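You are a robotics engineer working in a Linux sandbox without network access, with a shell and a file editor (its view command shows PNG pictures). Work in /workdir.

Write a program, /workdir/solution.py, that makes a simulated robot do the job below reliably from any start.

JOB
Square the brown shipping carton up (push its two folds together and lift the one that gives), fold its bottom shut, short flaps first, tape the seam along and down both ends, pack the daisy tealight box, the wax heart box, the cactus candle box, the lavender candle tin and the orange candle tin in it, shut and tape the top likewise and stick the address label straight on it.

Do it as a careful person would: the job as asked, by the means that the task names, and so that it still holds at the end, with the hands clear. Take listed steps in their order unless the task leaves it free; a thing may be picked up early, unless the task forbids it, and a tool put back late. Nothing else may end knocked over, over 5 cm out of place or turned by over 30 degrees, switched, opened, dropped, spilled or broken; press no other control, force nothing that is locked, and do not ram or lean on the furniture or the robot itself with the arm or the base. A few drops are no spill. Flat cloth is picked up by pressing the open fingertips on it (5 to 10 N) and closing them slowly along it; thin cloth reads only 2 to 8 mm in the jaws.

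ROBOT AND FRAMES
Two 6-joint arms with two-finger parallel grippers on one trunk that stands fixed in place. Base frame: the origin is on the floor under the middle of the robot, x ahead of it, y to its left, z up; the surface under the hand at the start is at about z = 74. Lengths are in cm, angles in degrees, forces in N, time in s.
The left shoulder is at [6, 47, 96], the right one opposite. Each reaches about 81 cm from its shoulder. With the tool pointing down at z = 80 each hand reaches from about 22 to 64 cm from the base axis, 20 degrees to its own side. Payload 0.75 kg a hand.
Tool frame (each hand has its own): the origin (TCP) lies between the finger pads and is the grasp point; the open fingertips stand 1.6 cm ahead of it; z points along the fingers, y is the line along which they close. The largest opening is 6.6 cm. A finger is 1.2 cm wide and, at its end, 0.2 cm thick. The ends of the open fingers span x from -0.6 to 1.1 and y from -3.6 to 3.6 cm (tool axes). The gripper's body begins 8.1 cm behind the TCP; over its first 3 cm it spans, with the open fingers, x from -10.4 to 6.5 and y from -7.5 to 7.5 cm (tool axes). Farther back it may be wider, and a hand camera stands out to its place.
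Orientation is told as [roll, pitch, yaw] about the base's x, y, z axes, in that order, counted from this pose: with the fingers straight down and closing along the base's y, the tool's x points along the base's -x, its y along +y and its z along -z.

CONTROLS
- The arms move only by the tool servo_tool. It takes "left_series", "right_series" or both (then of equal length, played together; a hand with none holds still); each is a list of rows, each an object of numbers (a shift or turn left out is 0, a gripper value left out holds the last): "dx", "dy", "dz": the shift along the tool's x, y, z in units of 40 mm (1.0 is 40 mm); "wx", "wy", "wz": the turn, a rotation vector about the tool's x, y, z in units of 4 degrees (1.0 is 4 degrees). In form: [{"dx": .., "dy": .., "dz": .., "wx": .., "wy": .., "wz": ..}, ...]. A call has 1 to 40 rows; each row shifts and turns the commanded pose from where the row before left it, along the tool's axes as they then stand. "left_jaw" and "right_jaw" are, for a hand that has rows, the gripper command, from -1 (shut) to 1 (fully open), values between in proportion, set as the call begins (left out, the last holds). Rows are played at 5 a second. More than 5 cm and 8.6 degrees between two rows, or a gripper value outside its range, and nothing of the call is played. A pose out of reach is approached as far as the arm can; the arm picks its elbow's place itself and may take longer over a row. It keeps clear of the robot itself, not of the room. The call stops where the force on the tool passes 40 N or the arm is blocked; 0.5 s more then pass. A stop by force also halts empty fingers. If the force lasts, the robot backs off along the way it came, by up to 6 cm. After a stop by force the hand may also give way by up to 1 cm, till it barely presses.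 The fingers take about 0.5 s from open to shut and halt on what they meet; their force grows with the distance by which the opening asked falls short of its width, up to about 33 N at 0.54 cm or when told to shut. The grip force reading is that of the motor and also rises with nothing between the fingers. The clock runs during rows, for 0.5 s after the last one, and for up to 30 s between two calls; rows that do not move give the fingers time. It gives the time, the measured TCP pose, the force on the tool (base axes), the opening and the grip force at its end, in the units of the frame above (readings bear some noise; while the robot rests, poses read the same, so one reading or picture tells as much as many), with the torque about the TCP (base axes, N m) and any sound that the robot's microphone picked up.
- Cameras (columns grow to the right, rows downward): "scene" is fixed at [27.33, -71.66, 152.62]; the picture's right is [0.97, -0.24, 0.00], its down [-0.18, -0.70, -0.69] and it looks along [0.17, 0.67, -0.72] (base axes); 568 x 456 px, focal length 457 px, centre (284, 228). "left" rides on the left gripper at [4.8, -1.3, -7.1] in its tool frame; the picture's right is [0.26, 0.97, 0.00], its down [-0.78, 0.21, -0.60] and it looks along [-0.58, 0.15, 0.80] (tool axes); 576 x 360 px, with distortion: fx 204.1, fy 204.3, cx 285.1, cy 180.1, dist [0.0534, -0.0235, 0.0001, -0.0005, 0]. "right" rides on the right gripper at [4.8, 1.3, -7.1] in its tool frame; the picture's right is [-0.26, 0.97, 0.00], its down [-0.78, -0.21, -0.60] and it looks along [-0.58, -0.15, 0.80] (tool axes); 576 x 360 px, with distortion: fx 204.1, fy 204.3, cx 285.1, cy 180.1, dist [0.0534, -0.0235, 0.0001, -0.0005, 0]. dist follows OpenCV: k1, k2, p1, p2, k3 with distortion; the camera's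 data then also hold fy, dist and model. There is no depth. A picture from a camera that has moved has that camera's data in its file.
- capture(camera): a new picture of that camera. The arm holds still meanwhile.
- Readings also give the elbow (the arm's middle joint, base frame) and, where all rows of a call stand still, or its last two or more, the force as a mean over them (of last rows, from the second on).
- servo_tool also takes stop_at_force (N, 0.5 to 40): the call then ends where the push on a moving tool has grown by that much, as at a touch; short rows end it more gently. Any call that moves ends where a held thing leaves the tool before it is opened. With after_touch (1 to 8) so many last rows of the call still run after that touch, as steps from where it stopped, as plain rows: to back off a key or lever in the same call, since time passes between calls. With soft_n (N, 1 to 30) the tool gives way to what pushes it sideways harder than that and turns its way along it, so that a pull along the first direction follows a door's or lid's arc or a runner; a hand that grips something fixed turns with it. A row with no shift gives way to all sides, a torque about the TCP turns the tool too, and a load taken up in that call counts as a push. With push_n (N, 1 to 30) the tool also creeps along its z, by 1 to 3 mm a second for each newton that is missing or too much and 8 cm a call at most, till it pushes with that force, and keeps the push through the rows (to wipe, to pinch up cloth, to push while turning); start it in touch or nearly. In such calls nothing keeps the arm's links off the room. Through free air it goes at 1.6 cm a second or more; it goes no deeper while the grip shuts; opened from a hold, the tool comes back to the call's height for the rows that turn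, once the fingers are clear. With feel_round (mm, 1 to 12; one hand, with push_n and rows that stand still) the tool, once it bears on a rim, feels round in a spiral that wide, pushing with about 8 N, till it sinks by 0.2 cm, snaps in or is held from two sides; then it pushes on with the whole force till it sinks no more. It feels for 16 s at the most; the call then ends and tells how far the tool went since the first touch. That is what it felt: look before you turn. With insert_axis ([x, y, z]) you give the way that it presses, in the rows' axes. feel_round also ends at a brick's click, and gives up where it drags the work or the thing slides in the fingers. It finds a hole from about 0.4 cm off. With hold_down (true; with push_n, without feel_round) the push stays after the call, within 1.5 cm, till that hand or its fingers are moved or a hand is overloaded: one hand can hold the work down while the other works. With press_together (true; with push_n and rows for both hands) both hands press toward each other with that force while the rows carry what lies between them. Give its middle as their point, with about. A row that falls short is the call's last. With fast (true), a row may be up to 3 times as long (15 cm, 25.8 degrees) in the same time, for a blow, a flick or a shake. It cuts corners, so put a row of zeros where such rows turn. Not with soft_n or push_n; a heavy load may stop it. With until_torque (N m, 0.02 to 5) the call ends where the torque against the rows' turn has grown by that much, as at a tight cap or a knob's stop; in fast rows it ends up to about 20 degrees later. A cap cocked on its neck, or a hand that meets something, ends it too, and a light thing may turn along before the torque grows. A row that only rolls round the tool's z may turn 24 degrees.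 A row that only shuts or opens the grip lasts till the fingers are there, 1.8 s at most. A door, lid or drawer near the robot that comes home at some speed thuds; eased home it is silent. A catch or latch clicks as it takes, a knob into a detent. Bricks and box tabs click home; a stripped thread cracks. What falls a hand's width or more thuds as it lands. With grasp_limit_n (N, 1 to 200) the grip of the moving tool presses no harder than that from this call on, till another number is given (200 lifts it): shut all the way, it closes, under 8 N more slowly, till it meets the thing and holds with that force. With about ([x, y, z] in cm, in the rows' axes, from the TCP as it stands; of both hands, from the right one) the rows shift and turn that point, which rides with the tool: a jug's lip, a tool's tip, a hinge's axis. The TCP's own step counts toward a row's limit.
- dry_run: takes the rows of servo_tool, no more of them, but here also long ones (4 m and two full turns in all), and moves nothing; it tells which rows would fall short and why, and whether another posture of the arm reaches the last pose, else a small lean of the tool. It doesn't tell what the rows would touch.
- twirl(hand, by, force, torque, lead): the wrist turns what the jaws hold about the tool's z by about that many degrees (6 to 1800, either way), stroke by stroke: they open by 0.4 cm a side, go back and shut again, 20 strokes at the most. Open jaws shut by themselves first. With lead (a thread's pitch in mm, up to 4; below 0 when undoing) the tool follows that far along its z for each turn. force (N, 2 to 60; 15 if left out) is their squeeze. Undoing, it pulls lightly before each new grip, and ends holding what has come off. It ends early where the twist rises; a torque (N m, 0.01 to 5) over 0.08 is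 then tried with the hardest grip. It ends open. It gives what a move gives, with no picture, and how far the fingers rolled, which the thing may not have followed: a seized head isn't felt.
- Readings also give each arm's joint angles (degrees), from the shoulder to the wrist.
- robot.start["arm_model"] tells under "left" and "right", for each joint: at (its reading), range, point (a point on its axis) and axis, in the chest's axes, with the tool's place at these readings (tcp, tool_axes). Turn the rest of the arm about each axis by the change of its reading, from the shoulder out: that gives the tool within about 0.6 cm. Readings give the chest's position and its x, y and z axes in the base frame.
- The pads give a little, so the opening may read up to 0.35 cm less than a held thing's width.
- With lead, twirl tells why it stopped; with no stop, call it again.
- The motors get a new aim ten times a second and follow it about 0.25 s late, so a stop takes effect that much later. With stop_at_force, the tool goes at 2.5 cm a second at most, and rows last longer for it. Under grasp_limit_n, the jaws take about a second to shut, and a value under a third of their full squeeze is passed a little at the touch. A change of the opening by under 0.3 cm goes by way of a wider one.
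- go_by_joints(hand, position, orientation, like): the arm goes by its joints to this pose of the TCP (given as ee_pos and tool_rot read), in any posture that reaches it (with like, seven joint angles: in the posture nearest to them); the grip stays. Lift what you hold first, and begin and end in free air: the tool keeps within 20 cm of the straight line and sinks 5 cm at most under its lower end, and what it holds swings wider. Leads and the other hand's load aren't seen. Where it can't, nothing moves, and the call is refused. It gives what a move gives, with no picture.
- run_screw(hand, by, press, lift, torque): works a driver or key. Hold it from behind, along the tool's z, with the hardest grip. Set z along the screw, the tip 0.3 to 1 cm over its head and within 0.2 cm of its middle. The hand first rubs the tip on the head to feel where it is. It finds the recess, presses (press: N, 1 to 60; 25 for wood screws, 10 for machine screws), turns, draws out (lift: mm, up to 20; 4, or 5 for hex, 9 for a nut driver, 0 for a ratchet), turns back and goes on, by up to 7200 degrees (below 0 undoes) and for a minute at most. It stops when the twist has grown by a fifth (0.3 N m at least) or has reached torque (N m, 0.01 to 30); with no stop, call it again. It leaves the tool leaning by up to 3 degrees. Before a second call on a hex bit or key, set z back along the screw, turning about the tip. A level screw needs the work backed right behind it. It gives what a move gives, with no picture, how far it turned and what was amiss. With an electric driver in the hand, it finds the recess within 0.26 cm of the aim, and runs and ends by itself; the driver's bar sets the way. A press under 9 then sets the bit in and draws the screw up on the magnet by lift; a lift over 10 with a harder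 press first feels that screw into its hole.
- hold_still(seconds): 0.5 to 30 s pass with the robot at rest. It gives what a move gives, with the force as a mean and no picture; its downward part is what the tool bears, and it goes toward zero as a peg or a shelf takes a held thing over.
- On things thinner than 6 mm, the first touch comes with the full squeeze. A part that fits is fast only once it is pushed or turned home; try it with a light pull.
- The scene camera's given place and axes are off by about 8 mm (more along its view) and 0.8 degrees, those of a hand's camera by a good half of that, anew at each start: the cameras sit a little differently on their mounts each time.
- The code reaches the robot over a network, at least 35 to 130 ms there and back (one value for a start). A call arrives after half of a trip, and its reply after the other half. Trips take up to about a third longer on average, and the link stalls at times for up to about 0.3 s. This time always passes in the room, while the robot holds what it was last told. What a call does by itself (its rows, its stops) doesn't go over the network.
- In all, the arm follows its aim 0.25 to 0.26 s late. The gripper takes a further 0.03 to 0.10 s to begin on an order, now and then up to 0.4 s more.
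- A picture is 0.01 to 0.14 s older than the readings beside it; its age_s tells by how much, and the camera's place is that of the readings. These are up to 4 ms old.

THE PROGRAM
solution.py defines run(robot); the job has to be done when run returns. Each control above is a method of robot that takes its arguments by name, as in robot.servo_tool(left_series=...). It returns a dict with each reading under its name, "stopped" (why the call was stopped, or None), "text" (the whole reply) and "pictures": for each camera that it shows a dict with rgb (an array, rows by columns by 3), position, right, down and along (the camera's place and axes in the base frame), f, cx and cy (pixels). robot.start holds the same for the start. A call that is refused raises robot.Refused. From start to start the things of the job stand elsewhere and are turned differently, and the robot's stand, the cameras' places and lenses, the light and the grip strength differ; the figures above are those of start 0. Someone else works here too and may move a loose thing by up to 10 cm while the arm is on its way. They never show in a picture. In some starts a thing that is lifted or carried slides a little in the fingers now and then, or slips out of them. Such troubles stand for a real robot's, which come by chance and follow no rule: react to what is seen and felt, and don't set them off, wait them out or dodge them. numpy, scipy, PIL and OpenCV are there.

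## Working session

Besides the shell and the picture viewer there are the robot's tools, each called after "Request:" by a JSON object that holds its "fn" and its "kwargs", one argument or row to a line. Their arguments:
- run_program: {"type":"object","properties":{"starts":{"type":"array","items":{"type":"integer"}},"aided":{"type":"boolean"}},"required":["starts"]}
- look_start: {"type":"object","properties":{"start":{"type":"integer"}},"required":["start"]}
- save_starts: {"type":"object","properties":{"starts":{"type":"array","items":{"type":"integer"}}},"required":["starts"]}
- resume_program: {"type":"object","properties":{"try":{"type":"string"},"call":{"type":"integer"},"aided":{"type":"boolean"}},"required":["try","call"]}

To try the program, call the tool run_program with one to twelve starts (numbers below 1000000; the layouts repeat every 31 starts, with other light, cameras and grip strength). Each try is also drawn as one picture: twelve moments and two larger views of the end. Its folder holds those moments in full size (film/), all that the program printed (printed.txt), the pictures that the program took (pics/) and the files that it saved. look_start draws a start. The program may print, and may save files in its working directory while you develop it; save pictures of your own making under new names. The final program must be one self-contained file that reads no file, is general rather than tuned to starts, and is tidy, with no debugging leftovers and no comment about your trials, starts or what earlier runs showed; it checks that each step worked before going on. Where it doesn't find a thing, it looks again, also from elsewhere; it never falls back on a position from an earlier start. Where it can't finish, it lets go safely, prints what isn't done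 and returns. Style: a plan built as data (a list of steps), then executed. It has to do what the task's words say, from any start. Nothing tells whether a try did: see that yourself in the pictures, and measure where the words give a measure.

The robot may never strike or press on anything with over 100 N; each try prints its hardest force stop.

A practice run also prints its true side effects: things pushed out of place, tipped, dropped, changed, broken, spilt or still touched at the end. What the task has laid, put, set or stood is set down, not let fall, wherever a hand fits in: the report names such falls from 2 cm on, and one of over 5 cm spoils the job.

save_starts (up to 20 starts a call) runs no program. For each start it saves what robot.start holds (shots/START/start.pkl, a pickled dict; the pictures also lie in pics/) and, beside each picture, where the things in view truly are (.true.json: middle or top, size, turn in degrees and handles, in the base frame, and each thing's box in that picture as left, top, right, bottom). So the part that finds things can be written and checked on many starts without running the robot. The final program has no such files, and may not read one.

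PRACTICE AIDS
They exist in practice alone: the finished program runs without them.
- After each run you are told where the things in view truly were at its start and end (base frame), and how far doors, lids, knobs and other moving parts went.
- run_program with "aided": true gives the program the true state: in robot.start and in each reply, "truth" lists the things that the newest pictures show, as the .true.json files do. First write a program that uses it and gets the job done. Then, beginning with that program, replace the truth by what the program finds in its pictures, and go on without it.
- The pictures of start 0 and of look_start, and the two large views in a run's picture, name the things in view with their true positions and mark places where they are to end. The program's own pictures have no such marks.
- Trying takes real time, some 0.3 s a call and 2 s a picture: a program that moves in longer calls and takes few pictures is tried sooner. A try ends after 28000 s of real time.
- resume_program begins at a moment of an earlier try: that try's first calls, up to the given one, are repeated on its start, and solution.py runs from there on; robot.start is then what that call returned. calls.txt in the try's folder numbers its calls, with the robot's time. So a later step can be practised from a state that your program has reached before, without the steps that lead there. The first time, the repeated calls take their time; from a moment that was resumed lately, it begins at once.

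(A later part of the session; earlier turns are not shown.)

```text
truly, parts that move: brown shipping carton left bottom flap turns from 90 (shut) to 0 (open) degrees: 0 at the start, 0 to 151 on the way, 89.9 at the end; brown shipping carton front bottom flap turns from 90 (shut) to 0 (open) degrees: 0 at the start, 0 to 90.4 on the way, 90.2 at the end; brown shipping carton left wall turns from 90 (shut) to 0 (open) degrees: 2 at the start, 2 to 135 on the way, 88.1 at the end; brown shipping carton back bottom flap turns from 90 (shut) to 0 (open) degrees: 0 at the start, 0 to 90.3 on the way, 90.1 at the end; brown shipping carton left top flap turns from 90 (shut) to 0 (open) degrees: 0 at the start, 0 to 0 on the way, 0 at the end; brown shipping carton back wall turns from 90 (shut) to 0 (open) degrees: 178 at the start, 45 to 178 on the way, 91.9 at the end; brown shipping carton front top flap turns from 90 (shut) to 0 (open) degrees: 0 at the start, -87.5 to 5.9 on the way, -49 at the end; brown shipping carton right bottom flap turns from 90 (shut) to 0 (open) degrees: -0 at the start, -0 to 152.7 on the way, 89.9 at the end

start 113: the program ran to its end; ended at 1416 s after 766 calls; force stops 0; side effects: none; picture: runs/093_start113/film.png
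truly, at the start (base frame, cm): brown shipping carton middle [37.3, -20.1, 74.2], turned -65.0 degrees; daisy tealight box middle [39.7, 14.1, 75.2], turned -81.0 degrees; brown shipping carton inside top [33.2, -22.0, 82.8], turned -65.0 degrees; wax heart box middle [29.7, 13.4, 75.3], turned 89.0 degrees; cactus candle box middle [31.8, 1.4, 76.0], turned 94.0 degrees; lavender candle tin middle [45.3, 2.0, 75.9], turned 132.0 degrees; orange candle tin middle [48.6, 14.5, 75.9], turned -14.0 degrees; address label middle [60.1, 4.8, 81.5], turned -126.0 degrees; brown shipping carton left bottom flap middle [27.6, -20.7, 74.9], turned to 0.0 degrees (shut 90.0, open 0.0); brown shipping carton front bottom flap middle [28.7, -24.0, 74.2], turned to 0.0 degrees (shut 90.0, open 0.0); brown shipping carton left wall middle [35.8, -16.9, 74.9], turned to 2.0 degrees (shut 90.0, open 0.0); brown shipping carton back bottom flap middle [35.9, -39.5, 75.2], turned to 0.0 degrees (shut 90.0, open 0.0); brown shipping carton back wall middle [44.4, -35.5, 75.2], turned to 178.0 degrees (shut 90.0, open 0.0); brown shipping carton left top flap middle [43.9, -13.1, 74.9], turned to 0.0 degrees (shut 90.0, open 0.0); brown shipping carton front top flap middle [45.8, -16.2, 74.2], turned to 0.0 degrees (shut 90.0, open 0.0); brown shipping carton back top flap middle [52.9, -31.6, 75.2], turned to 0.0 degrees (shut 90.0, open 0.0)
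truly, at the end (base frame, cm): brown shipping carton middle [48.0, -19.2, 79.2], turned -77.0 degrees; daisy tealight box middle [41.2, -11.7, 75.9], turned -174.0 degrees; wax heart box middle [29.7, 13.4, 75.3], turned 89.0 degrees; cactus candle box middle [29.5, 1.4, 76.0], turned 180.0 degrees; lavender candle tin middle [47.9, 5.3, 75.9], turned 132.0 degrees; orange candle tin middle [48.6, 14.5, 75.9], turned -14.0 degrees; address label middle [60.1, 4.8, 81.5], turned -126.0 degrees; label feeder middle [62.2, 3.3, 77.7], turned -126.0 degrees; brown shipping carton left top flap middle [36.9, -9.5, 88.2], turned to -0.0 degrees (shut 90.0, open 0.0); red tape gun middle [48.3, -54.6, 76.9], turned 2.0 degrees; brown shipping carton left wall middle [36.9, -9.5, 79.2], turned to 88.1 degrees (shut 90.0, open 0.0); brown shipping carton front top flap middle [51.1, -18.5, 87.3], turned to -46.9 degrees (shut 90.0, open 0.0); tissue paper box middle [44.8, -96.0, 76.5], turned -92.0 degrees; brown shipping carton left bottom flap middle [38.0, -13.7, 74.6], turned to 89.9 degrees (shut 90.0, open 0.0); care cards box middle [82.8, 9.0, 77.0], turned -92.0 degrees; brown shipping carton right top flap middle [42.4, -33.3, 88.2], turned to 0.0 degrees (shut 90.0, open 0.0)
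truly, parts that move: brown shipping carton left bottom flap turns from 90 (shut) to 0 (open) degrees: 0 at the start, 0 to 151.8 on the way, 89.9 at the end; brown shipping carton front bottom flap turns from 90 (shut) to 0 (open) degrees: 0 at the start, 0 to 90.4 on the way, 90.2 at the end; brown shipping carton left wall turns from 90 (shut) to 0 (open) degrees: 2 at the start, 2 to 135 on the way, 88.1 at the end; brown shipping carton back bottom flap turns from 90 (shut) to 0 (open) degrees: 0 at the start, 0 to 90.4 on the way, 90.1 at the end; brown shipping carton back wall turns from 90 (shut) to 0 (open) degrees: 178 at the start, 45 to 178 on the way, 91.9 at the end; brown shipping carton left top flap turns from 90 (shut) to 0 (open) degrees: 0 at the start, 0 to 0 on the way, -0 at the end; brown shipping carton front top flap turns from 90 (shut) to 0 (open) degrees: 0 at the start, -83.4 to 4.8 on the way, -46.9 at the end; brown shipping carton back top flap turns from 90 (shut) to 0 (open) degrees: 0 at the start, -89.1 to 3.1 on the way, -50.5 at the end

start 114: the program ran to its end; ended at 1059 s after 610 calls; force stops 0; side effects: none; picture: runs/093_start114/film.png
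truly, at the start (base frame, cm): brown shipping carton middle [51.1, -18.5, 74.2], turned -96.0 degrees; daisy tealight box middle [40.4, 10.0, 75.2], turned 85.0 degrees; brown shipping carton inside top [46.7, -18.0, 82.8], turned -96.0 degrees; wax heart box middle [30.9, 9.6, 75.3], turned -54.0 degrees; cactus candle box middle [32.2, -2.2, 76.0], turned -49.0 degrees; lavender candle tin middle [47.1, -1.5, 75.9], turned -106.0 degrees; orange candle tin middle [51.3, 14.8, 75.9], turned 28.0 degrees; address label middle [55.8, 3.0, 81.5], turned -90.0 degrees; brown shipping carton front bottom flap middle [41.8, -17.5, 74.2], turned to 0.0 degrees (shut 90.0, open 0.0); brown shipping carton left bottom flap middle [42.6, -14.1, 74.9], turned to 0.0 degrees (shut 90.0, open 0.0); brown shipping carton back bottom flap middle [40.1, -34.4, 75.2], turned to 0.0 degrees (shut 90.0, open 0.0); brown shipping carton left wall middle [51.5, -15.0, 74.9], turned to 2.0 degrees (shut 90.0, open 0.0); brown shipping carton back wall middle [49.4, -35.4, 75.2], turned to 178.0 degrees (shut 90.0, open 0.0); brown shipping carton left top flap middle [60.4, -15.9, 74.9], turned to 0.0 degrees (shut 90.0, open 0.0); brown shipping carton front top flap middle [60.5, -19.5, 74.2], turned to 0.0 degrees (shut 90.0, open 0.0); brown shipping carton back top flap middle [58.7, -36.4, 75.2], turned to 0.0 degrees (shut 90.0, open 0.0)
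truly, at the end (base frame, cm): brown shipping carton middle [48.6, -18.6, 79.2], turned -77.0 degrees; wax heart box middle [30.9, 9.6, 75.3], turned -54.0 degrees; cactus candle box middle [29.4, 0.0, 76.0], turned -75.0 degrees; lavender candle tin middle [61.1, 16.4, 75.9], turned -166.0 degrees; orange candle tin middle [51.3, 14.8, 75.9], turned 28.0 degrees; address label middle [55.8, 3.0, 81.5], turned -90.0 degrees; brown shipping carton back top flap middle [28.6, -24.0, 87.0], turned to -51.1 degrees (shut 90.0, open 0.0); label feeder middle [58.4, 3.0, 77.7], turned -90.0 degrees; brown shipping carton left top flap middle [37.4, -9.0, 88.2], turned to -0.0 degrees (shut 90.0, open 0.0); brown shipping carton back wall middle [31.8, -23.2, 79.2], turned to 92.2 degrees (shut 90.0, open 0.0); brown shipping carton right top flap middle [43.0, -32.7, 88.2], turned to 0.1 degrees (shut 90.0, open 0.0); brown shipping carton left wall middle [37.4, -9.0, 79.2], turned to 87.8 degrees (shut 90.0, open 0.0); brown shipping carton right wall middle [43.0, -32.8, 79.2], turned to 87.8 degrees (shut 90.0, open 0.0); brown shipping carton back bottom flap middle [36.0, -22.2, 74.2], turned to 90.0 degrees (shut 90.0, open 0.0); brown shipping carton front top flap middle [51.6, -17.9, 87.3], turned to -46.3 degrees (shut 90.0, open 0.0); brown shipping carton right bottom flap middle [41.9, -28.6, 74.6], turned to 89.8 degrees (shut 90.0, open 0.0)
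truly, parts that move: brown shipping carton front bottom flap turns from 90 (shut) to 0 (open) degrees: 0 at the start, -1.4 to 90.3 on the way, 90.1 at the end; brown shipping carton left bottom flap turns from 90 (shut) to 0 (open) degrees: 0 at the start, 0 to 146.8 on the way, 89.8 at the end; brown shipping carton back bottom flap turns from 90 (shut) to 0 (open) degrees: 0 at the start, -1.5 to 90.3 on the way, 90 at the end; brown shipping carton left wall turns from 90 (shut) to 0 (open) degrees: 2 at the start, 2 to 135 on the way, 87.8 at the end; brown shipping carton back wall turns from 90 (shut) to 0 (open) degrees: 178 at the start, 45 to 178 on the way, 92.2 at the end; brown shipping carton left top flap turns from 90 (shut) to 0 (open) degrees: 0 at the start, 0 to 0 on the way, -0 at the end; brown shipping carton front top flap turns from 90 (shut) to 0 (open) degrees: 0 at the start, -83.4 to 4.9 on the way, -46.3 at the end; brown shipping carton back top flap turns from 90 (shut) to 0 (open) degrees: 0 at the start, -90.7 to 2.7 on the way, -51.1 at the end

start 115: the program ran to its end; ended at 1080 s after 589 calls; force stops 0; side effects: none; picture: runs/093_start115/film.png
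truly, at the start (base frame, cm): brown shipping carton middle [42.4, -0.6, 74.2], turned -91.0 degrees; daisy tealight box middle [42.6, 29.7, 75.2], turned -119.0 degrees; brown shipping carton inside top [37.9, -0.5, 82.8], turned -91.0 degrees; wax heart box middle [32.7, 27.5, 75.3], turned 169.0 degrees; cactus candle box middle [35.4, 17.6, 76.0], turned 12.0 degrees; lavender candle tin middle [44.1, 18.1, 75.9], turned 27.0 degrees; orange candle tin middle [60.9, 29.1, 75.9], turned 97.0 degrees; address label middle [57.5, 16.8, 81.5], turned -94.0 degrees; brown shipping carton left bottom flap middle [33.5, 3.1, 74.9], turned to 0.0 degrees (shut 90.0, open 0.0); brown shipping carton front bottom flap middle [33.0, -0.4, 74.2], turned to 0.0 degrees (shut 90.0, open 0.0); brown shipping carton left wall middle [42.5, 2.9, 74.9], turned to 2.0 degrees (shut 90.0, open 0.0); brown shipping carton back bottom flap middle [32.7, -17.4, 75.2], turned to 0.0 degrees (shut 90.0, open 0.0); brown shipping carton back wall middle [42.1, -17.6, 75.2], turned to 178.0 degrees (shut 90.0, open 0.0); brown shipping carton left top flap middle [51.5, 2.8, 74.9], turned to 0.0 degrees (shut 90.0, open 0.0); brown shipping carton front top flap middle [51.8, -0.8, 74.2], turned to 0.0 degrees (shut 90.0, open 0.0); brown shipping carton right bottom flap middle [33.0, -20.9, 74.5], turned to -0.0 degrees (shut 90.0, open 0.0)
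truly, at the end (base frame, cm): brown shipping carton middle [48.6, -18.7, 79.2], turned -77.0 degrees; brown shipping carton inside top [40.1, -20.6, 74.8], turned -77.0 degrees; wax heart box middle [32.7, 27.5, 75.3], turned 169.0 degrees; cactus candle box middle [51.6, 28.7, 76.0], turned 28.0 degrees; lavender candle tin middle [44.1, 18.1, 75.9], turned 27.0 degrees; orange candle tin middle [60.9, 29.1, 75.9], turned 97.0 degrees; address label middle [57.5, 16.8, 81.5], turned -94.0 degrees; label feeder middle [60.1, 16.6, 77.7], turned -94.0 degrees; brown shipping carton left top flap middle [37.5, -9.0, 88.2], turned to 0.0 degrees (shut 90.0, open 0.0); tissue paper box middle [44.8, -81.0, 76.5], turned -92.0 degrees; brown shipping carton right top flap middle [42.9, -32.8, 88.2], turned to 0.1 degrees (shut 90.0, open 0.0); brown shipping carton left wall middle [37.5, -9.0, 79.2], turned to 87.7 degrees (shut 90.0, open 0.0); brown shipping carton right wall middle [42.9, -32.8, 79.2], turned to 87.7 degrees (shut 90.0, open 0.0); care cards box middle [82.8, 24.0, 77.0], turned -92.0 degrees; brown shipping carton front top flap middle [51.7, -18.0, 87.2], turned to -48.4 degrees (shut 90.0, open 0.0); brown shipping carton back top flap middle [28.5, -23.9, 87.0], turned to -51.1 degrees (shut 90.0, open 0.0)
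truly, parts that move: brown shipping carton left bottom flap turns from 90 (shut) to 0 (open) degrees: 0 at the start, 0 to 147.3 on the way, 89.8 at the end; brown shipping carton front bottom flap turns from 90 (shut) to 0 (open) degrees: 0 at the start, -1.4 to 90.3 on the way, 90.1 at the end; brown shipping carton left wall turns from 90 (shut) to 0 (open) degrees: 2 at the start, 2 to 135 on the way, 87.7 at the end; brown shipping carton back bottom flap turns from 90 (shut) to 0 (open) degrees: 0 at the start, -1.5 to 90.3 on the way, 90 at the end; brown shipping carton back wall turns from 90 (shut) to 0 (open) degrees: 178 at the start, 45 to 178 on the way, 92.3 at the end; brown shipping carton left top flap turns from 90 (shut) to 0 (open) degrees: 0 at the start, 0 to 0 on the way, 0 at the end; brown shipping carton front top flap turns from 90 (shut) to 0 (open) degrees: 0 at the start, -85.8 to 6.9 on the way, -48.4 at the end; brown shipping carton right bottom flap turns from 90 (shut) to 0 (open) degrees: -0 at the start, -0 to 150.2 on the way, 89.8 at the end

start 117: the program ran to its end; ended at 1009 s after 501 calls; force stops 0; side effects: none; picture: runs/093_start117/film.png
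truly, at the start (base frame, cm): brown shipping carton middle [44.4, -6.2, 74.2], turned -89.0 degrees; daisy tealight box middle [50.2, 31.0, 75.2], turned -7.0 degrees; brown shipping carton inside top [39.9, -6.3, 82.8], turned -89.0 degrees; wax heart box middle [37.9, 27.2, 75.3], turned -48.0 degrees; cactus candle box middle [34.7, 13.4, 76.0], turned 159.0 degrees; lavender candle tin middle [43.2, 12.8, 75.9], turned 151.0 degrees; orange candle tin middle [72.4, 30.1, 75.9], turned -179.0 degrees; address label middle [60.8, 16.5, 81.5], turned -77.0 degrees; brown shipping carton left bottom flap middle [35.3, -2.8, 74.9], turned to 0.0 degrees (shut 90.0, open 0.0); brown shipping carton front bottom flap middle [35.0, -6.3, 74.2], turned to 0.0 degrees (shut 90.0, open 0.0); brown shipping carton left wall middle [44.3, -2.7, 74.9], turned to 2.0 degrees (shut 90.0, open 0.0); label feeder middle [63.4, 17.1, 77.7], turned -77.0 degrees; brown shipping carton back bottom flap middle [35.2, -23.3, 75.2], turned to 0.0 degrees (shut 90.0, open 0.0); brown shipping carton right bottom flap middle [35.6, -26.8, 74.5], turned to -0.0 degrees (shut 90.0, open 0.0); brown shipping carton back wall middle [44.5, -23.2, 75.2], turned to 178.0 degrees (shut 90.0, open 0.0); brown shipping carton left top flap middle [53.3, -2.6, 74.9], turned to 0.0 degrees (shut 90.0, open 0.0)
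truly, at the end (base frame, cm): brown shipping carton middle [48.6, -18.5, 79.2], turned -77.0 degrees; daisy tealight box middle [41.1, -11.0, 75.9], turned -168.0 degrees; brown shipping carton inside top [40.2, -20.5, 74.8], turned -77.0 degrees; wax heart box middle [37.9, 27.2, 75.3], turned -48.0 degrees; cactus candle box middle [34.7, 13.4, 76.0], turned 159.0 degrees; lavender candle tin middle [59.6, 28.7, 75.9], turned -47.0 degrees; orange candle tin middle [72.4, 30.1, 75.9], turned -179.0 degrees; address label middle [60.8, 16.5, 81.5], turned -77.0 degrees; label feeder middle [63.4, 17.1, 77.7], turned -77.0 degrees; brown shipping carton right top flap middle [43.0, -32.7, 88.2], turned to -0.0 degrees (shut 90.0, open 0.0); brown shipping carton right wall middle [43.0, -32.7, 79.2], turned to 87.8 degrees (shut 90.0, open 0.0); brown shipping carton back top flap middle [28.7, -23.8, 87.1], turned to -50.2 degrees (shut 90.0, open 0.0); brown shipping carton left top flap middle [37.5, -8.9, 88.2], turned to 0.0 degrees (shut 90.0, open 0.0); red tape gun middle [56.5, -48.5, 76.9], turned -18.0 degrees; brown shipping carton right bottom flap middle [41.9, -28.5, 74.6], turned to 89.9 degrees (shut 90.0, open 0.0); brown shipping carton back wall middle [31.9, -23.1, 79.2], turned to 92.2 degrees (shut 90.0, open 0.0)
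truly, parts that move: brown shipping carton left bottom flap turns from 90 (shut) to 0 (open) degrees: 0 at the start, 0 to 147.5 on the way, 89.9 at the end; brown shipping carton front bottom flap turns from 90 (shut) to 0 (open) degrees: 0 at the start, -1.5 to 90.4 on the way, 90.1 at the end; brown shipping carton left wall turns from 90 (shut) to 0 (open) degrees: 2 at the start, 2 to 135 on the way, 87.8 at the end; brown shipping carton back bottom flap turns from 90 (shut) to 0 (open) degrees: 0 at the start, -1.5 to 90.4 on the way, 90.1 at the end; brown shipping carton right bottom flap turns from 90 (shut) to 0 (open) degrees: -0 at the start, -0 to 154.8 on the way, 89.9 at the end; brown shipping carton back wall turns from 90 (shut) to 0 (open) degrees: 178 at the start, 45 to 178 on the way, 92.2 at the end; brown shipping carton left top flap turns from 90 (shut) to 0 (open) degrees: 0 at the start, 0 to 0 on the way, 0 at the end; brown shipping carton right wall turns from 90 (shut) to 0 (open) degrees: 2 at the start, 2 to 135 on the way, 87.8 at the end

start 118: the program ran to its end; ended at 1036 s after 563 calls; force stops 0; side effects: none; picture: runs/093_start118/film.png
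truly, at the start (base frame, cm): brown shipping carton middle [39.3, -13.8, 74.2], turned -90.0 degrees; daisy tealight box middle [44.6, 23.4, 75.2], turned -91.0 degrees; brown shipping carton inside top [34.8, -13.8, 82.8], turned -90.0 degrees; wax heart box middle [36.4, 25.7, 75.3], turned 75.0 degrees; cactus candle box middle [32.4, 14.3, 76.0], turned -109.0 degrees; lavender candle tin middle [43.3, 10.6, 75.9], turned 161.0 degrees; orange candle tin middle [57.3, 26.3, 75.9], turned 52.0 degrees; address label middle [57.0, 12.8, 81.5], turned -96.0 degrees; brown shipping carton left bottom flap middle [30.3, -10.2, 74.9], turned to 0.0 degrees (shut 90.0, open 0.0); brown shipping carton left wall middle [39.3, -10.3, 74.9], turned to 2.0 degrees (shut 90.0, open 0.0); brown shipping carton front bottom flap middle [29.9, -13.8, 74.2], turned to 0.0 degrees (shut 90.0, open 0.0); brown shipping carton left top flap middle [48.3, -10.3, 74.9], turned to 0.0 degrees (shut 90.0, open 0.0); brown shipping carton front top flap middle [48.7, -13.8, 74.2], turned to 0.0 degrees (shut 90.0, open 0.0); brown shipping carton back bottom flap middle [29.9, -30.7, 75.2], turned to 0.0 degrees (shut 90.0, open 0.0); brown shipping carton back wall middle [39.3, -30.8, 75.2], turned to 178.0 degrees (shut 90.0, open 0.0); brown shipping carton right bottom flap middle [30.3, -34.3, 74.5], turned to -0.0 degrees (shut 90.0, open 0.0)
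truly, at the end (base frame, cm): brown shipping carton middle [48.6, -19.1, 79.2], turned -77.0 degrees; daisy tealight box middle [41.8, -11.6, 75.9], turned -174.0 degrees; wax heart box middle [36.4, 25.7, 75.3], turned 75.0 degrees; cactus candle box middle [32.4, 14.3, 76.0], turned -109.0 degrees; lavender candle tin middle [43.3, 10.6, 75.9], turned 161.0 degrees; orange candle tin middle [57.3, 26.3, 75.9], turned 52.0 degrees; address label middle [57.0, 12.8, 81.5], turned -96.0 degrees; label feeder middle [59.6, 12.6, 77.7], turned -96.0 degrees; brown shipping carton left top flap middle [37.5, -9.5, 88.2], turned to 0.0 degrees (shut 90.0, open 0.0); brown shipping carton left wall middle [37.5, -9.5, 79.2], turned to 87.9 degrees (shut 90.0, open 0.0); brown shipping carton right top flap middle [43.0, -33.2, 88.2], turned to -0.0 degrees (shut 90.0, open 0.0); brown shipping carton front top flap middle [51.7, -18.4, 87.2], turned to -47.1 degrees (shut 90.0, open 0.0); care cards box middle [82.8, 19.0, 77.0], turned -92.0 degrees; brown shipping carton right wall middle [42.9, -33.2, 79.2], turned to 87.9 degrees (shut 90.0, open 0.0); red tape gun middle [53.3, -53.8, 76.9], turned -25.0 degrees; brown shipping carton back top flap middle [28.6, -24.3, 87.1], turned to -50.4 degrees (shut 90.0, open 0.0)
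truly, parts that move: brown shipping carton left bottom flap turns from 90 (shut) to 0 (open) degrees: 0 at the start, 0 to 150.6 on the way, 89.9 at the end; brown shipping carton left wall turns from 90 (shut) to 0 (open) degrees: 2 at the start, 2 to 135 on the way, 87.9 at the end; brown shipping carton front bottom flap turns from 90 (shut) to 0 (open) degrees: 0 at the start, 0 to 90.3 on the way, 90.1 at the end; brown shipping carton left top flap turns from 90 (shut) to 0 (open) degrees: 0 at the start, 0 to 0 on the way, 0 at the end; brown shipping carton front top flap turns from 90 (shut) to 0 (open) degrees: 0 at the start, -84.7 to 4.2 on the way, -47.1 at the end; brown shipping carton back bottom flap turns from 90 (shut) to 0 (open) degrees: 0 at the start, 0 to 90.4 on the way, 90.1 at the end; brown shipping carton back wall turns from 90 (shut) to 0 (open) degrees: 178 at the start, 45 to 178 on the way, 92.1 at the end; brown shipping carton right bottom flap turns from 90 (shut) to 0 (open) degrees: -0 at the start, -0 to 155.7 on the way, 89.9 at the end

start 119: the program ran to its end; ended at 758 s after 356 calls; force stops 0; side effects: none; picture: runs/093_start119/film.png
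truly, at the start (base frame, cm): daisy tealight box middle [47.9, 16.5, 75.2], turned -94.0 degrees; brown shipping carton inside top [41.3, -13.2, 82.8], turned -100.0 degrees; wax heart box middle [41.2, 17.5, 75.3], turned -89.0 degrees; cactus candle box middle [34.3, 6.4, 76.0], turned -172.0 degrees; lavender candle tin middle [48.4, 5.9, 75.9], turned -105.0 degrees; orange candle tin middle [65.4, 18.9, 75.9], turned 158.0 degrees; address label middle [61.9, 5.7, 81.5], turned -101.0 degrees; brown shipping carton left bottom flap middle [37.4, -9.0, 74.9], turned to 0.0 degrees (shut 90.0, open 0.0); brown shipping carton front bottom flap middle [36.4, -12.3, 74.2], turned to 0.0 degrees (shut 90.0, open 0.0); brown shipping carton left wall middle [46.3, -10.5, 74.9], turned to 2.0 degrees (shut 90.0, open 0.0); brown shipping carton back bottom flap middle [33.4, -29.1, 75.2], turned to 0.0 degrees (shut 90.0, open 0.0); brown shipping carton back wall middle [42.7, -30.7, 75.2], turned to 178.0 degrees (shut 90.0, open 0.0); brown shipping carton right bottom flap middle [33.2, -32.6, 74.5], turned to -0.0 degrees (shut 90.0, open 0.0); brown shipping carton left top flap middle [55.1, -12.1, 74.9], turned to 0.0 degrees (shut 90.0, open 0.0); brown shipping carton front top flap middle [54.9, -15.7, 74.2], turned to 0.0 degrees (shut 90.0, open 0.0); brown shipping carton right wall middle [42.1, -34.2, 74.5], turned to 2.0 degrees (shut 90.0, open 0.0)
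truly, at the end (base frame, cm): brown shipping carton middle [48.5, -19.3, 79.2], turned -75.0 degrees; daisy tealight box middle [48.8, -1.1, 75.2], turned 41.0 degrees; brown shipping carton inside top [40.1, -21.5, 74.8], turned -75.0 degrees; wax heart box middle [41.2, 17.5, 75.3], turned -89.0 degrees; cactus candle box middle [34.3, 6.4, 76.0], turned -172.0 degrees; lavender candle tin middle [57.1, 18.0, 75.9], turned -90.0 degrees; orange candle tin middle [65.4, 18.9, 75.9], turned 158.0 degrees; address label middle [61.9, 5.7, 81.5], turned -101.0 degrees; label feeder middle [64.5, 5.2, 77.7], turned -101.0 degrees; brown shipping carton back top flap middle [28.5, -24.5, 87.1], turned to -50.2 degrees (shut 90.0, open 0.0); brown shipping carton left top flap middle [37.0, -9.7, 88.2], turned to 0.0 degrees (shut 90.0, open 0.0); brown shipping carton right top flap middle [43.2, -33.3, 88.2], turned to 0.0 degrees (shut 90.0, open 0.0); brown shipping carton back wall middle [31.7, -23.7, 79.2], turned to 90.2 degrees (shut 90.0, open 0.0); brown shipping carton front top flap middle [51.5, -18.5, 87.3], turned to -46.4 degrees (shut 90.0, open 0.0); brown shipping carton left wall middle [37.0, -9.7, 79.2], turned to 89.8 degrees (shut 90.0, open 0.0); care cards box middle [87.8, 14.0, 77.0], turned -92.0 degrees
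truly, parts that move: brown shipping carton left bottom flap turns from 90 (shut) to 0 (open) degrees: 0 at the start, 0 to 151.4 on the way, 91.5 at the end; brown shipping carton front bottom flap turns from 90 (shut) to 0 (open) degrees: 0 at the start, 0 to 90.6 on the way, 90.4 at the end; brown shipping carton left wall turns from 90 (shut) to 0 (open) degrees: 2 at the start, 2 to 135 on the way, 89.8 at the end; brown shipping carton back bottom flap turns from 90 (shut) to 0 (open) degrees: 0 at the start, 0 to 90.6 on the way, 90.3 at the end; brown shipping carton back wall turns from 90 (shut) to 0 (open) degrees: 178 at the start, 45 to 178 on the way, 90.2 at the end; brown shipping carton right bottom flap turns from 90 (shut) to 0 (open) degrees: -0 at the start, -0 to 154.7 on the way, 91.5 at the end; brown shipping carton left top flap turns from 90 (shut) to 0 (open) degrees: 0 at the start, 0 to 0 on the way, 0 at the end; brown shipping carton front top flap turns from 90 (shut) to 0 (open) degrees: 0 at the start, -83.1 to 6.5 on the way, -46.4 at the end

start 120: the program ran to its end; ended at 1013 s after 586 calls; force stops 0; side effects: none; picture: runs/093_start120/film.png
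truly, at the start (base frame, cm): brown shipping carton middle [39.0, -11.0, 74.2], turned -71.0 degrees; daisy tealight box middle [39.6, 19.9, 75.2], turned 103.0 degrees; brown shipping carton inside top [34.8, -12.5, 82.8], turned -71.0 degrees; wax heart box middle [64.1, 24.5, 75.3], turned -168.0 degrees; cactus candle box middle [31.3, 8.8, 76.0], turned 102.0 degrees; lavender candle tin middle [40.7, 8.5, 75.9], turned -141.0 degrees; orange candle tin middle [31.2, 24.5, 75.9], turned 17.0 degrees; address label middle [51.4, 13.1, 81.5], turned -97.0 degrees; brown shipping carton left bottom flap middle [29.3, -10.6, 74.9], turned to 0.0 degrees (shut 90.0, open 0.0); brown shipping carton front bottom flap middle [30.1, -14.1, 74.2], turned to 0.0 degrees (shut 90.0, open 0.0); brown shipping carton left wall middle [37.8, -7.7, 74.9], turned to 2.0 degrees (shut 90.0, open 0.0); label feeder middle [53.9, 12.8, 77.7], turned -97.0 degrees; brown shipping carton left top flap middle [46.3, -4.7, 74.9], turned to 0.0 degrees (shut 90.0, open 0.0); brown shipping carton back bottom flap middle [35.7, -30.1, 75.2], turned to 0.0 degrees (shut 90.0, open 0.0); brown shipping carton front top flap middle [47.8, -7.9, 74.2], turned to 0.0 degrees (shut 90.0, open 0.0); brown shipping carton back wall middle [44.6, -27.1, 75.2], turned to 178.0 degrees (shut 90.0, open 0.0)
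truly, at the end (base frame, cm): brown shipping carton middle [48.5, -18.4, 79.2], turned -74.0 degrees; daisy tealight box middle [41.3, -10.9, 75.9], turned 9.0 degrees; wax heart box middle [64.1, 24.5, 75.3], turned -168.0 degrees; cactus candle box middle [47.6, 24.7, 76.0], turned 121.0 degrees; lavender candle tin middle [40.7, 8.5, 75.9], turned -141.0 degrees; orange candle tin middle [31.2, 24.5, 75.9], turned 17.0 degrees; address label middle [51.4, 13.1, 81.5], turned -97.0 degrees; brown shipping carton back top flap middle [28.5, -23.7, 87.1], turned to -49.6 degrees (shut 90.0, open 0.0); label feeder middle [53.9, 12.8, 77.7], turned -97.0 degrees; brown shipping carton back wall middle [31.7, -22.8, 79.2], turned to 89.2 degrees (shut 90.0, open 0.0); brown shipping carton left top flap middle [36.8, -8.9, 88.2], turned to 0.0 degrees (shut 90.0, open 0.0); brown shipping carton left wall middle [36.8, -8.9, 79.2], turned to 90.8 degrees (shut 90.0, open 0.0); brown shipping carton right top flap middle [43.3, -32.3, 88.2], turned to 0.0 degrees (shut 90.0, open 0.0); brown shipping carton back bottom flap middle [35.8, -21.6, 74.2], turned to 90.1 degrees (shut 90.0, open 0.0); brown shipping carton left bottom flap middle [37.9, -13.0, 74.6], turned to 89.9 degrees (shut 90.0, open 0.0); brown shipping carton right wall middle [43.3, -32.4, 79.2], turned to 90.8 degrees (shut 90.0, open 0.0)
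truly, parts that move: brown shipping carton left bottom flap turns from 90 (shut) to 0 (open) degrees: 0 at the start, 0 to 148.1 on the way, 89.9 at the end; brown shipping carton front bottom flap turns from 90 (shut) to 0 (open) degrees: 0 at the start, 0 to 90.4 on the way, 90.2 at the end; brown shipping carton left wall turns from 90 (shut) to 0 (open) degrees: 2 at the start, 2 to 135 on the way, 90.8 at the end; brown shipping carton left top flap turns from 90 (shut) to 0 (open) degrees: 0 at the start, 0 to 0 on the way, 0 at the end; brown shipping carton back bottom flap turns from 90 (shut) to 0 (open) degrees: 0 at the start, 0 to 90.4 on the way, 90.1 at the end; brown shipping carton front top flap turns from 90 (shut) to 0 (open) degrees: 0 at the start, -89.1 to 4 on the way, -49.9 at the end; brown shipping carton back wall turns from 90 (shut) to 0 (open) degrees: 178 at the start, 45 to 178 on the way, 89.2 at the end; brown shipping carton back top flap turns from 90 (shut) to 0 (open) degrees: 0 at the start, -88.3 to 2.9 on the way, -49.6 at the end
```

```bash
cd /workdir; dev/tr 093 | grep -v "heard: snap, rip\|^wall" | cut -c1-220
```

```text
#### runs/093_start109
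  [246 t=554.4 step 13:] #328 !!TROUBLE the daisy tealight box is not to be seen pack/find d=[0.9 -0.3 -0] dyaw=0 tilt 90 lW 88 B:?,?,?,? T:0,0,-50,-52
  [246 t=554.4 step 13:] #376 !!TROUBLE the daisy tealight box is not to be seen take_stock/survey_table/find d=[0.8 -0.4 -0] dyaw=0 tilt 90 lW 88 rW 88 B:?,?,?,? T:0,0,-50,-52
  [246 t=554.4 step 13:] #416 !!TROUBLE the daisy tealight box is not to be seen pack/find d=[0.8 -0.3 -0] dyaw=-1 tilt 90 lW 88 B:90,?,?,? T:0,0,-50,?
  [246 t=554.4 step 13:] #467 !!TROUBLE the daisy tealight box is not to be seen take_stock/survey_table/find d=[0.8 -0.3 -0] dyaw=0 tilt 90 lW 88 rW 88 B:?,?,?,? T:0,0,-50,-52
  [246 t=554.4 step 13:] #507 !!TROUBLE the daisy tealight box is not to be seen pack/find d=[0.8 -0.3 -0] dyaw=0 tilt 90 lW 88 B:90,?,?,? T:0,0,-50,?
  [246 t=554.4 step 13:] #558 !!TROUBLE the daisy tealight box is not to be seen take_stock/survey_table/find d=[0.8 -0.3 -0] dyaw=0 tilt 90 lW 88 rW 88 B:?,?,?,? T:0,0,-50,-52
FAILED pack the daisy tealight box
#### runs/093_start111
  [282 t=619.3 step 13:] #368 !!TROUBLE the daisy tealight box is not to be seen pack/find d=[0.5 -0.2 -0] dyaw=0 tilt 90 lW 88 B:90,?,?,? T:0,0,-48,?
  [282 t=619.3 step 13:] #416 !!TROUBLE the daisy tealight box is not to be seen take_stock/survey_table/find d=[0.6 -0.2 -0] dyaw=0 tilt 90 lW 88 rW 88 B:?,?,?,? T:0,0,-48,?
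  [282 t=619.3 step 13:] #455 !!TROUBLE the daisy tealight box is not to be seen pack/find d=[0.6 -0.1 -0] dyaw=0 tilt 90 lW 88 rW 88 B:?,?,?,? T:0,0,?,-50
  [282 t=619.3 step 13:] #503 !!TROUBLE the daisy tealight box is not to be seen take_stock/survey_table/find d=[0.6 -0.2 -0] dyaw=0 tilt 90 lW 88 B:90,?,?,? T:0,0,-48,?
  [282 t=619.3 step 13:] #542 !!TROUBLE the daisy tealight box is not to be seen pack/find d=[0.6 -0.1 -0] dyaw=0 tilt 90 lW 88 B:?,?,?,? T:0,0,-48,?
  [282 t=619.3 step 13:] #596 !!TROUBLE the daisy tealight box is not to be seen take_stock/survey_table/find d=[0.6 -0.2 -0] dyaw=0 tilt 90 lW 88 rW 88 B:?,?,?,? T:0,0,-48,?
FAILED pack the daisy tealight box
#### runs/093_start112
  [282 t=613.1 step 13:] #365 !!TROUBLE the daisy tealight box is not to be seen pack/find d=[-0.3 -0.3 -0] dyaw=-1 tilt 90 lW 88 rW 88 B:?,?,?,? T:0,0,?,-51
  [282 t=613.1 step 13:] #413 !!TROUBLE the daisy tealight box is not to be seen take_stock/survey_table/find d=[-0.3 -0.3 -0] dyaw=-1 tilt 90 lW 88 rW 88 B:?,?,?,? T:0,0,?,-51
  [282 t=613.1 step 13:] #452 !!TROUBLE the daisy tealight box is not to be seen pack/find d=[-0.4 -0.3 -0] dyaw=-1 tilt 90 lW 88 rW 88 B:?,?,?,? T:0,0,?,-51
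  [282 t=613.1 step 13:] #500 !!TROUBLE the daisy tealight box is not to be seen take_stock/survey_table/find d=[-0.3 -0.3 -0] dyaw=-1 tilt 90 rW 88 B:?,?,?,? T:0,0,?,-51
  [282 t=613.1 step 13:] #539 !!TROUBLE the daisy tealight box is not to be seen pack/find d=[-0.4 -0.3 -0] dyaw=-1 tilt 90 lW 88 rW 88 B:?,?,?,? T:0,0,?,-51
  [282 t=613.1 step 13:] #587 !!TROUBLE the daisy tealight box is not to be seen take_stock/survey_table/find d=[-0.3 -0.2 -0] dyaw=-1 tilt 90 lW 88 rW 88 B:?,?,?,? T:0,0,?,-51
FAILED pack the daisy tealight box
#### runs/093_start113
  [219 t=476.3 step 9:]  TEXT 220 ["right hand out of reach, approached as far as the arm can: row 17 (row 17: the arm can't take that pose from this posture; short by 3.2 cm and 4.0 degrees)"]
  [219 t=476.3 step 9:] #221 !!TROUBLE a move ended early: out of reach return_gun/put_back/travel/play d=[0.3 0.3 0] dyaw=0 tilt 90 lW 88 rW 88 B:92,93,90,90 T:?,0,2,?
  [219 t=476.3 step 9:]  TEXT 222 ["right hand out of reach, approached as far as the arm can: row 1 (row 1: the arm can't take that pose from this posture; short by 1.7 cm and 2.0 degrees)"]
  [219 t=476.3 step 9:] #223 !!TROUBLE a move ended early: out of reach let_go/put_back/travel/play d=[0.3 0.3 0] dyaw=0 tilt 90 lW 88 rW 88 B:92,93,90,90 T:?,0,2,?
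  [219 t=476.3 step 9:] #271 !!TROUBLE the tape gun is not to be seen take_stock/survey_table/find d=[0.3 0.6 0] dyaw=0 tilt 90 lW 88 rW 88 B:92,93,90,90 T:?,0,?,?
  [278 t=568.7 step 10:] #294 !!TROUBLE the tape does not lie all along the seam and down both ends check_tape d=[0.3 0.8 0] dyaw=-1 tilt 90 lW 88 rW 88 B:92,93,90,90 T:0,0,?,?
  [459 t=920.4 step 13:] #544 !!TROUBLE the daisy tealight box is not to be seen pack/find d=[-0.4 0.5 -0] dyaw=-1 tilt 90 lW 88 rW 88 B:90,?,?,? T:0,0,-47,-50
  [459 t=920.4 step 13:] #592 !!TROUBLE the daisy tealight box is not to be seen take_stock/survey_table/find d=[-0.3 0.6 -0] dyaw=-1 tilt 90 lW 88 B:90,?,?,? T:0,0,-47,?
  [459 t=920.4 step 13:] #631 !!TROUBLE the daisy tealight box is not to be seen pack/find d=[-0.4 0.5 -0] dyaw=-1 tilt 90 lW 88 rW 88 B:?,?,?,? T:0,0,-47,-50
  [459 t=920.4 step 13:] #679 !!TROUBLE the daisy tealight box is not to be seen take_stock/survey_table/find d=[-0.3 0.6 -0] dyaw=-1 tilt 90 lW 88 B:90,?,?,? T:0,?,-47,?
  [459 t=920.4 step 13:] #718 !!TROUBLE the daisy tealight box is not to be seen pack/find d=[-0.3 0.6 -0] dyaw=-1 tilt 90 lW 88 B:90,?,?,? T:0,0,-47,?
  [459 t=920.4 step 13:] #766 !!TROUBLE the daisy tealight box is not to be seen take_stock/survey_table/find d=[-0.4 0.5 -0] dyaw=-1 tilt 90 lW 88 B:90,?,?,? T:0,0,-47,?
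FAILED pack the daisy tealight box
#### runs/093_start114
  [304 t=658.0 step 13:] #388 !!TROUBLE the daisy tealight box is not to be seen pack/find d=[0.1 -0.3 -0] dyaw=0 tilt 90 lW 88 rW 88 B:90,?,?,? T:0,0,-46,-51
  [304 t=658.0 step 13:] #436 !!TROUBLE the daisy tealight box is not to be seen take_stock/survey_table/find d=[0.2 -0.2 -0] dyaw=-1 tilt 90 lW 88 rW 88 B:?,?,?,90 T:0,0,?,-51
  [304 t=658.0 step 13:] #475 !!TROUBLE the daisy tealight box is not to be seen pack/find d=[0.2 -0.1 -0] dyaw=-1 tilt 90 lW 88 rW 88 B:90,?,?,? T:0,0,-46,-51
  [304 t=658.0 step 13:] #523 !!TROUBLE the daisy tealight box is not to be seen take_stock/survey_table/find d=[0.1 -0.2 -0] dyaw=-1 tilt 90 lW 88 rW 88 B:?,?,?,90 T:0,0,-46,-51
  [304 t=658.0 step 13:] #562 !!TROUBLE the daisy tealight box is not to be seen pack/find d=[0.3 -0.1 -0] dyaw=-1 tilt 90 lW 88 rW 88 B:?,?,?,90 T:0,0,?,-51
  [304 t=658.0 step 13:] #610 !!TROUBLE the daisy tealight box is not to be seen take_stock/survey_table/find d=[0.1 -0.3 -0] dyaw=0 tilt 90 lW 88 rW 88 B:?,90,?,90 T:0,0,-46,-51
FAILED pack the daisy tealight box
#### runs/093_start115
  [280 t=589.7 step 13:] #364 !!TROUBLE the daisy tealight box is not to be seen pack/find lW 88 B:90,?,?,? T:0,0,-48,?
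  [280 t=589.7 step 13:] #415 !!TROUBLE the daisy tealight box is not to be seen take_stock/survey_table/find d=[0.2 -0.3 -0] dyaw=-1 tilt 90 lW 88 rW 88 B:?,?,?,? T:0,0,-48,-51
  [280 t=589.7 step 13:] #454 !!TROUBLE the daisy tealight box is not to be seen pack/find d=[0.2 -0.2 -0] dyaw=-1 tilt 90 lW 88 rW 88 B:?,?,?,? T:0,0,-48,-51
  [280 t=589.7 step 13:] #502 !!TROUBLE the daisy tealight box is not to be seen take_stock/survey_table/find d=[0.2 -0.2 -0] dyaw=-1 tilt 90 lW 88 rW 88 B:?,?,?,? T:0,0,-48,-51
  [280 t=589.7 step 13:] #541 !!TROUBLE the daisy tealight box is not to be seen pack/find d=[0.2 -0.2 -0] dyaw=-1 tilt 90 lW 88 rW 88 B:?,?,?,? T:0,0,-48,-51
  [280 t=589.7 step 13:] #589 !!TROUBLE the daisy tealight box is not to be seen take_stock/survey_table/find d=[0.2 -0.2 -0] dyaw=-1 tilt 90 lW 88 rW 88 B:?,?,?,? T:0,0,-48,-51
FAILED pack the daisy tealight box
#### runs/093_start117
  [261 t=593.4 step 13:] #270 !!TROUBLE the daisy tealight box has been moved pack/hand_over/shift_good/pick_up/confirm d=[0.3 -0.1 -0] dyaw=0 tilt 90 rW 88 B:?,?,?,90 T:0,0,-48,-50
  [261 t=593.4 step 13:] #366 !!TROUBLE the daisy tealight box is not to be seen pack/find d=[0.2 -0.1 -0] dyaw=0 tilt 90 lW 88 rW 88 B:?,90,?,? T:0,0,?,-50
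  [261 t=593.4 step 13:] #414 !!TROUBLE the daisy tealight box is not to be seen take_stock/survey_table/find d=[0.3 -0 -0] dyaw=0 tilt 90 rW 88 B:?,90,?,? T:0,0,?,-50
  [261 t=593.4 step 13:] #453 !!TROUBLE the daisy tealight box is not to be seen pack/find d=[0.3 -0.1 -0] dyaw=0 tilt 90 lW 88 rW 88 B:?,?,?,? T:0,0,-48,-50
  [261 t=593.4 step 13:] #501 !!TROUBLE the daisy tealight box is not to be seen take_stock/survey_table/find d=[0.2 -0 -0] dyaw=0 tilt 90 rW 88 B:?,90,?,? T:0,0,?,-50
FAILED pack the daisy tealight box
#### runs/093_start118
  [259 t=561.0 step 13:] #341 !!TROUBLE the daisy tealight box is not to be seen pack/find d=[-0.2 0.1 -0] dyaw=-1 tilt 90 lW 88 rW 88 B:90,?,?,? T:0,0,-47,-50
  [259 t=561.0 step 13:] #389 !!TROUBLE the daisy tealight box is not to be seen take_stock/survey_table/find d=[-0.2 0 -0] dyaw=-1 tilt 90 lW 88 rW 88 B:90,?,?,? T:0,0,-47,?
  [259 t=561.0 step 13:] #428 !!TROUBLE the daisy tealight box is not to be seen pack/find d=[-0.1 -0 -0] dyaw=0 tilt 90 lW 88 B:90,?,?,? T:0,?,-47,?
  [259 t=561.0 step 13:] #476 !!TROUBLE the daisy tealight box is not to be seen take_stock/survey_table/find d=[-0.2 -0 -0] dyaw=-1 tilt 90 lW 88 rW 88 B:?,?,?,? T:0,0,-47,-50
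  [259 t=561.0 step 13:] #515 !!TROUBLE the daisy tealight box is not to be seen pack/find d=[-0.1 -0 -0] dyaw=0 tilt 90 lW 88 B:90,?,?,? T:0,0,?,?
  [259 t=561.0 step 13:] #563 !!TROUBLE the daisy tealight box is not to be seen take_stock/survey_table/find d=[-0.2 -0 -0] dyaw=-1 tilt 90 lW 88 rW 88 B:?,?,?,? T:0,0,-47,-50
FAILED pack the daisy tealight box
#### runs/093_start119
  [280 t=614.0 step 13:] #303 !!TROUBLE the daisy tealight box has been moved pack/pick_up/confirm d=[-0.3 0.2 -0] dyaw=0 tilt 90 lW 90 B:92,?,90,90 T:0,?,-46,?
  [280 t=614.0 step 13:] #323 !!TROUBLE there is no room to take the daisy tealight box pack/hand_over/shift_good/pick_up d=[-0.3 0.2 -0] dyaw=0 tilt 90 lW 90 rW 90 B:?,?,?,90 T:0,0,-46,-50
  [280 t=614.0 step 13:] #342 !!TROUBLE there is no room to take the daisy tealight box pack/hand_over/shift_good/pick_up d=[-0.3 0.2 -0] dyaw=0 tilt 90 lW 90 rW 90 B:?,?,?,90 T:0,0,-46,-50
FAILED pack the daisy tealight box
#### runs/093_start120
  [281 t=599.0 step 13:] #364 !!TROUBLE the daisy tealight box is not to be seen pack/find d=[0.5 0 -0] dyaw=1 tilt 90 lW 91 rW 91 B:90,90,?,90 T:0,0,?,-50
  [281 t=599.0 step 13:] #412 !!TROUBLE the daisy tealight box is not to be seen take_stock/survey_table/find d=[0.6 -0.1 -0] dyaw=1 tilt 90 lW 91 rW 91 B:90,90,?,90 T:0,0,?,-50
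  [281 t=599.0 step 13:] #451 !!TROUBLE the daisy tealight box is not to be seen pack/find d=[0.5 0 -0] dyaw=1 tilt 90 lW 91 rW 91 B:90,90,?,90 T:0,0,?,-50
  [281 t=599.0 step 13:] #499 !!TROUBLE the daisy tealight box is not to be seen take_stock/survey_table/find d=[0.5 0 -0] dyaw=1 tilt 90 lW 91 B:90,?,?,90 T:0,0,-50,-50
  [281 t=599.0 step 13:] #538 !!TROUBLE the daisy tealight box is not to be seen pack/find d=[0.4 0 -0] dyaw=1 tilt 90 lW 91 B:90,?,?,90 T:0,0,-50,-50
  [281 t=599.0 step 13:] #586 !!TROUBLE the daisy tealight box is not to be seen take_stock/survey_table/find d=[0.4 0 -0] dyaw=1 tilt 90 lW 91 rW 91 B:90,?,?,90 T:0,0,?,-50
FAILED pack the daisy tealight box
```

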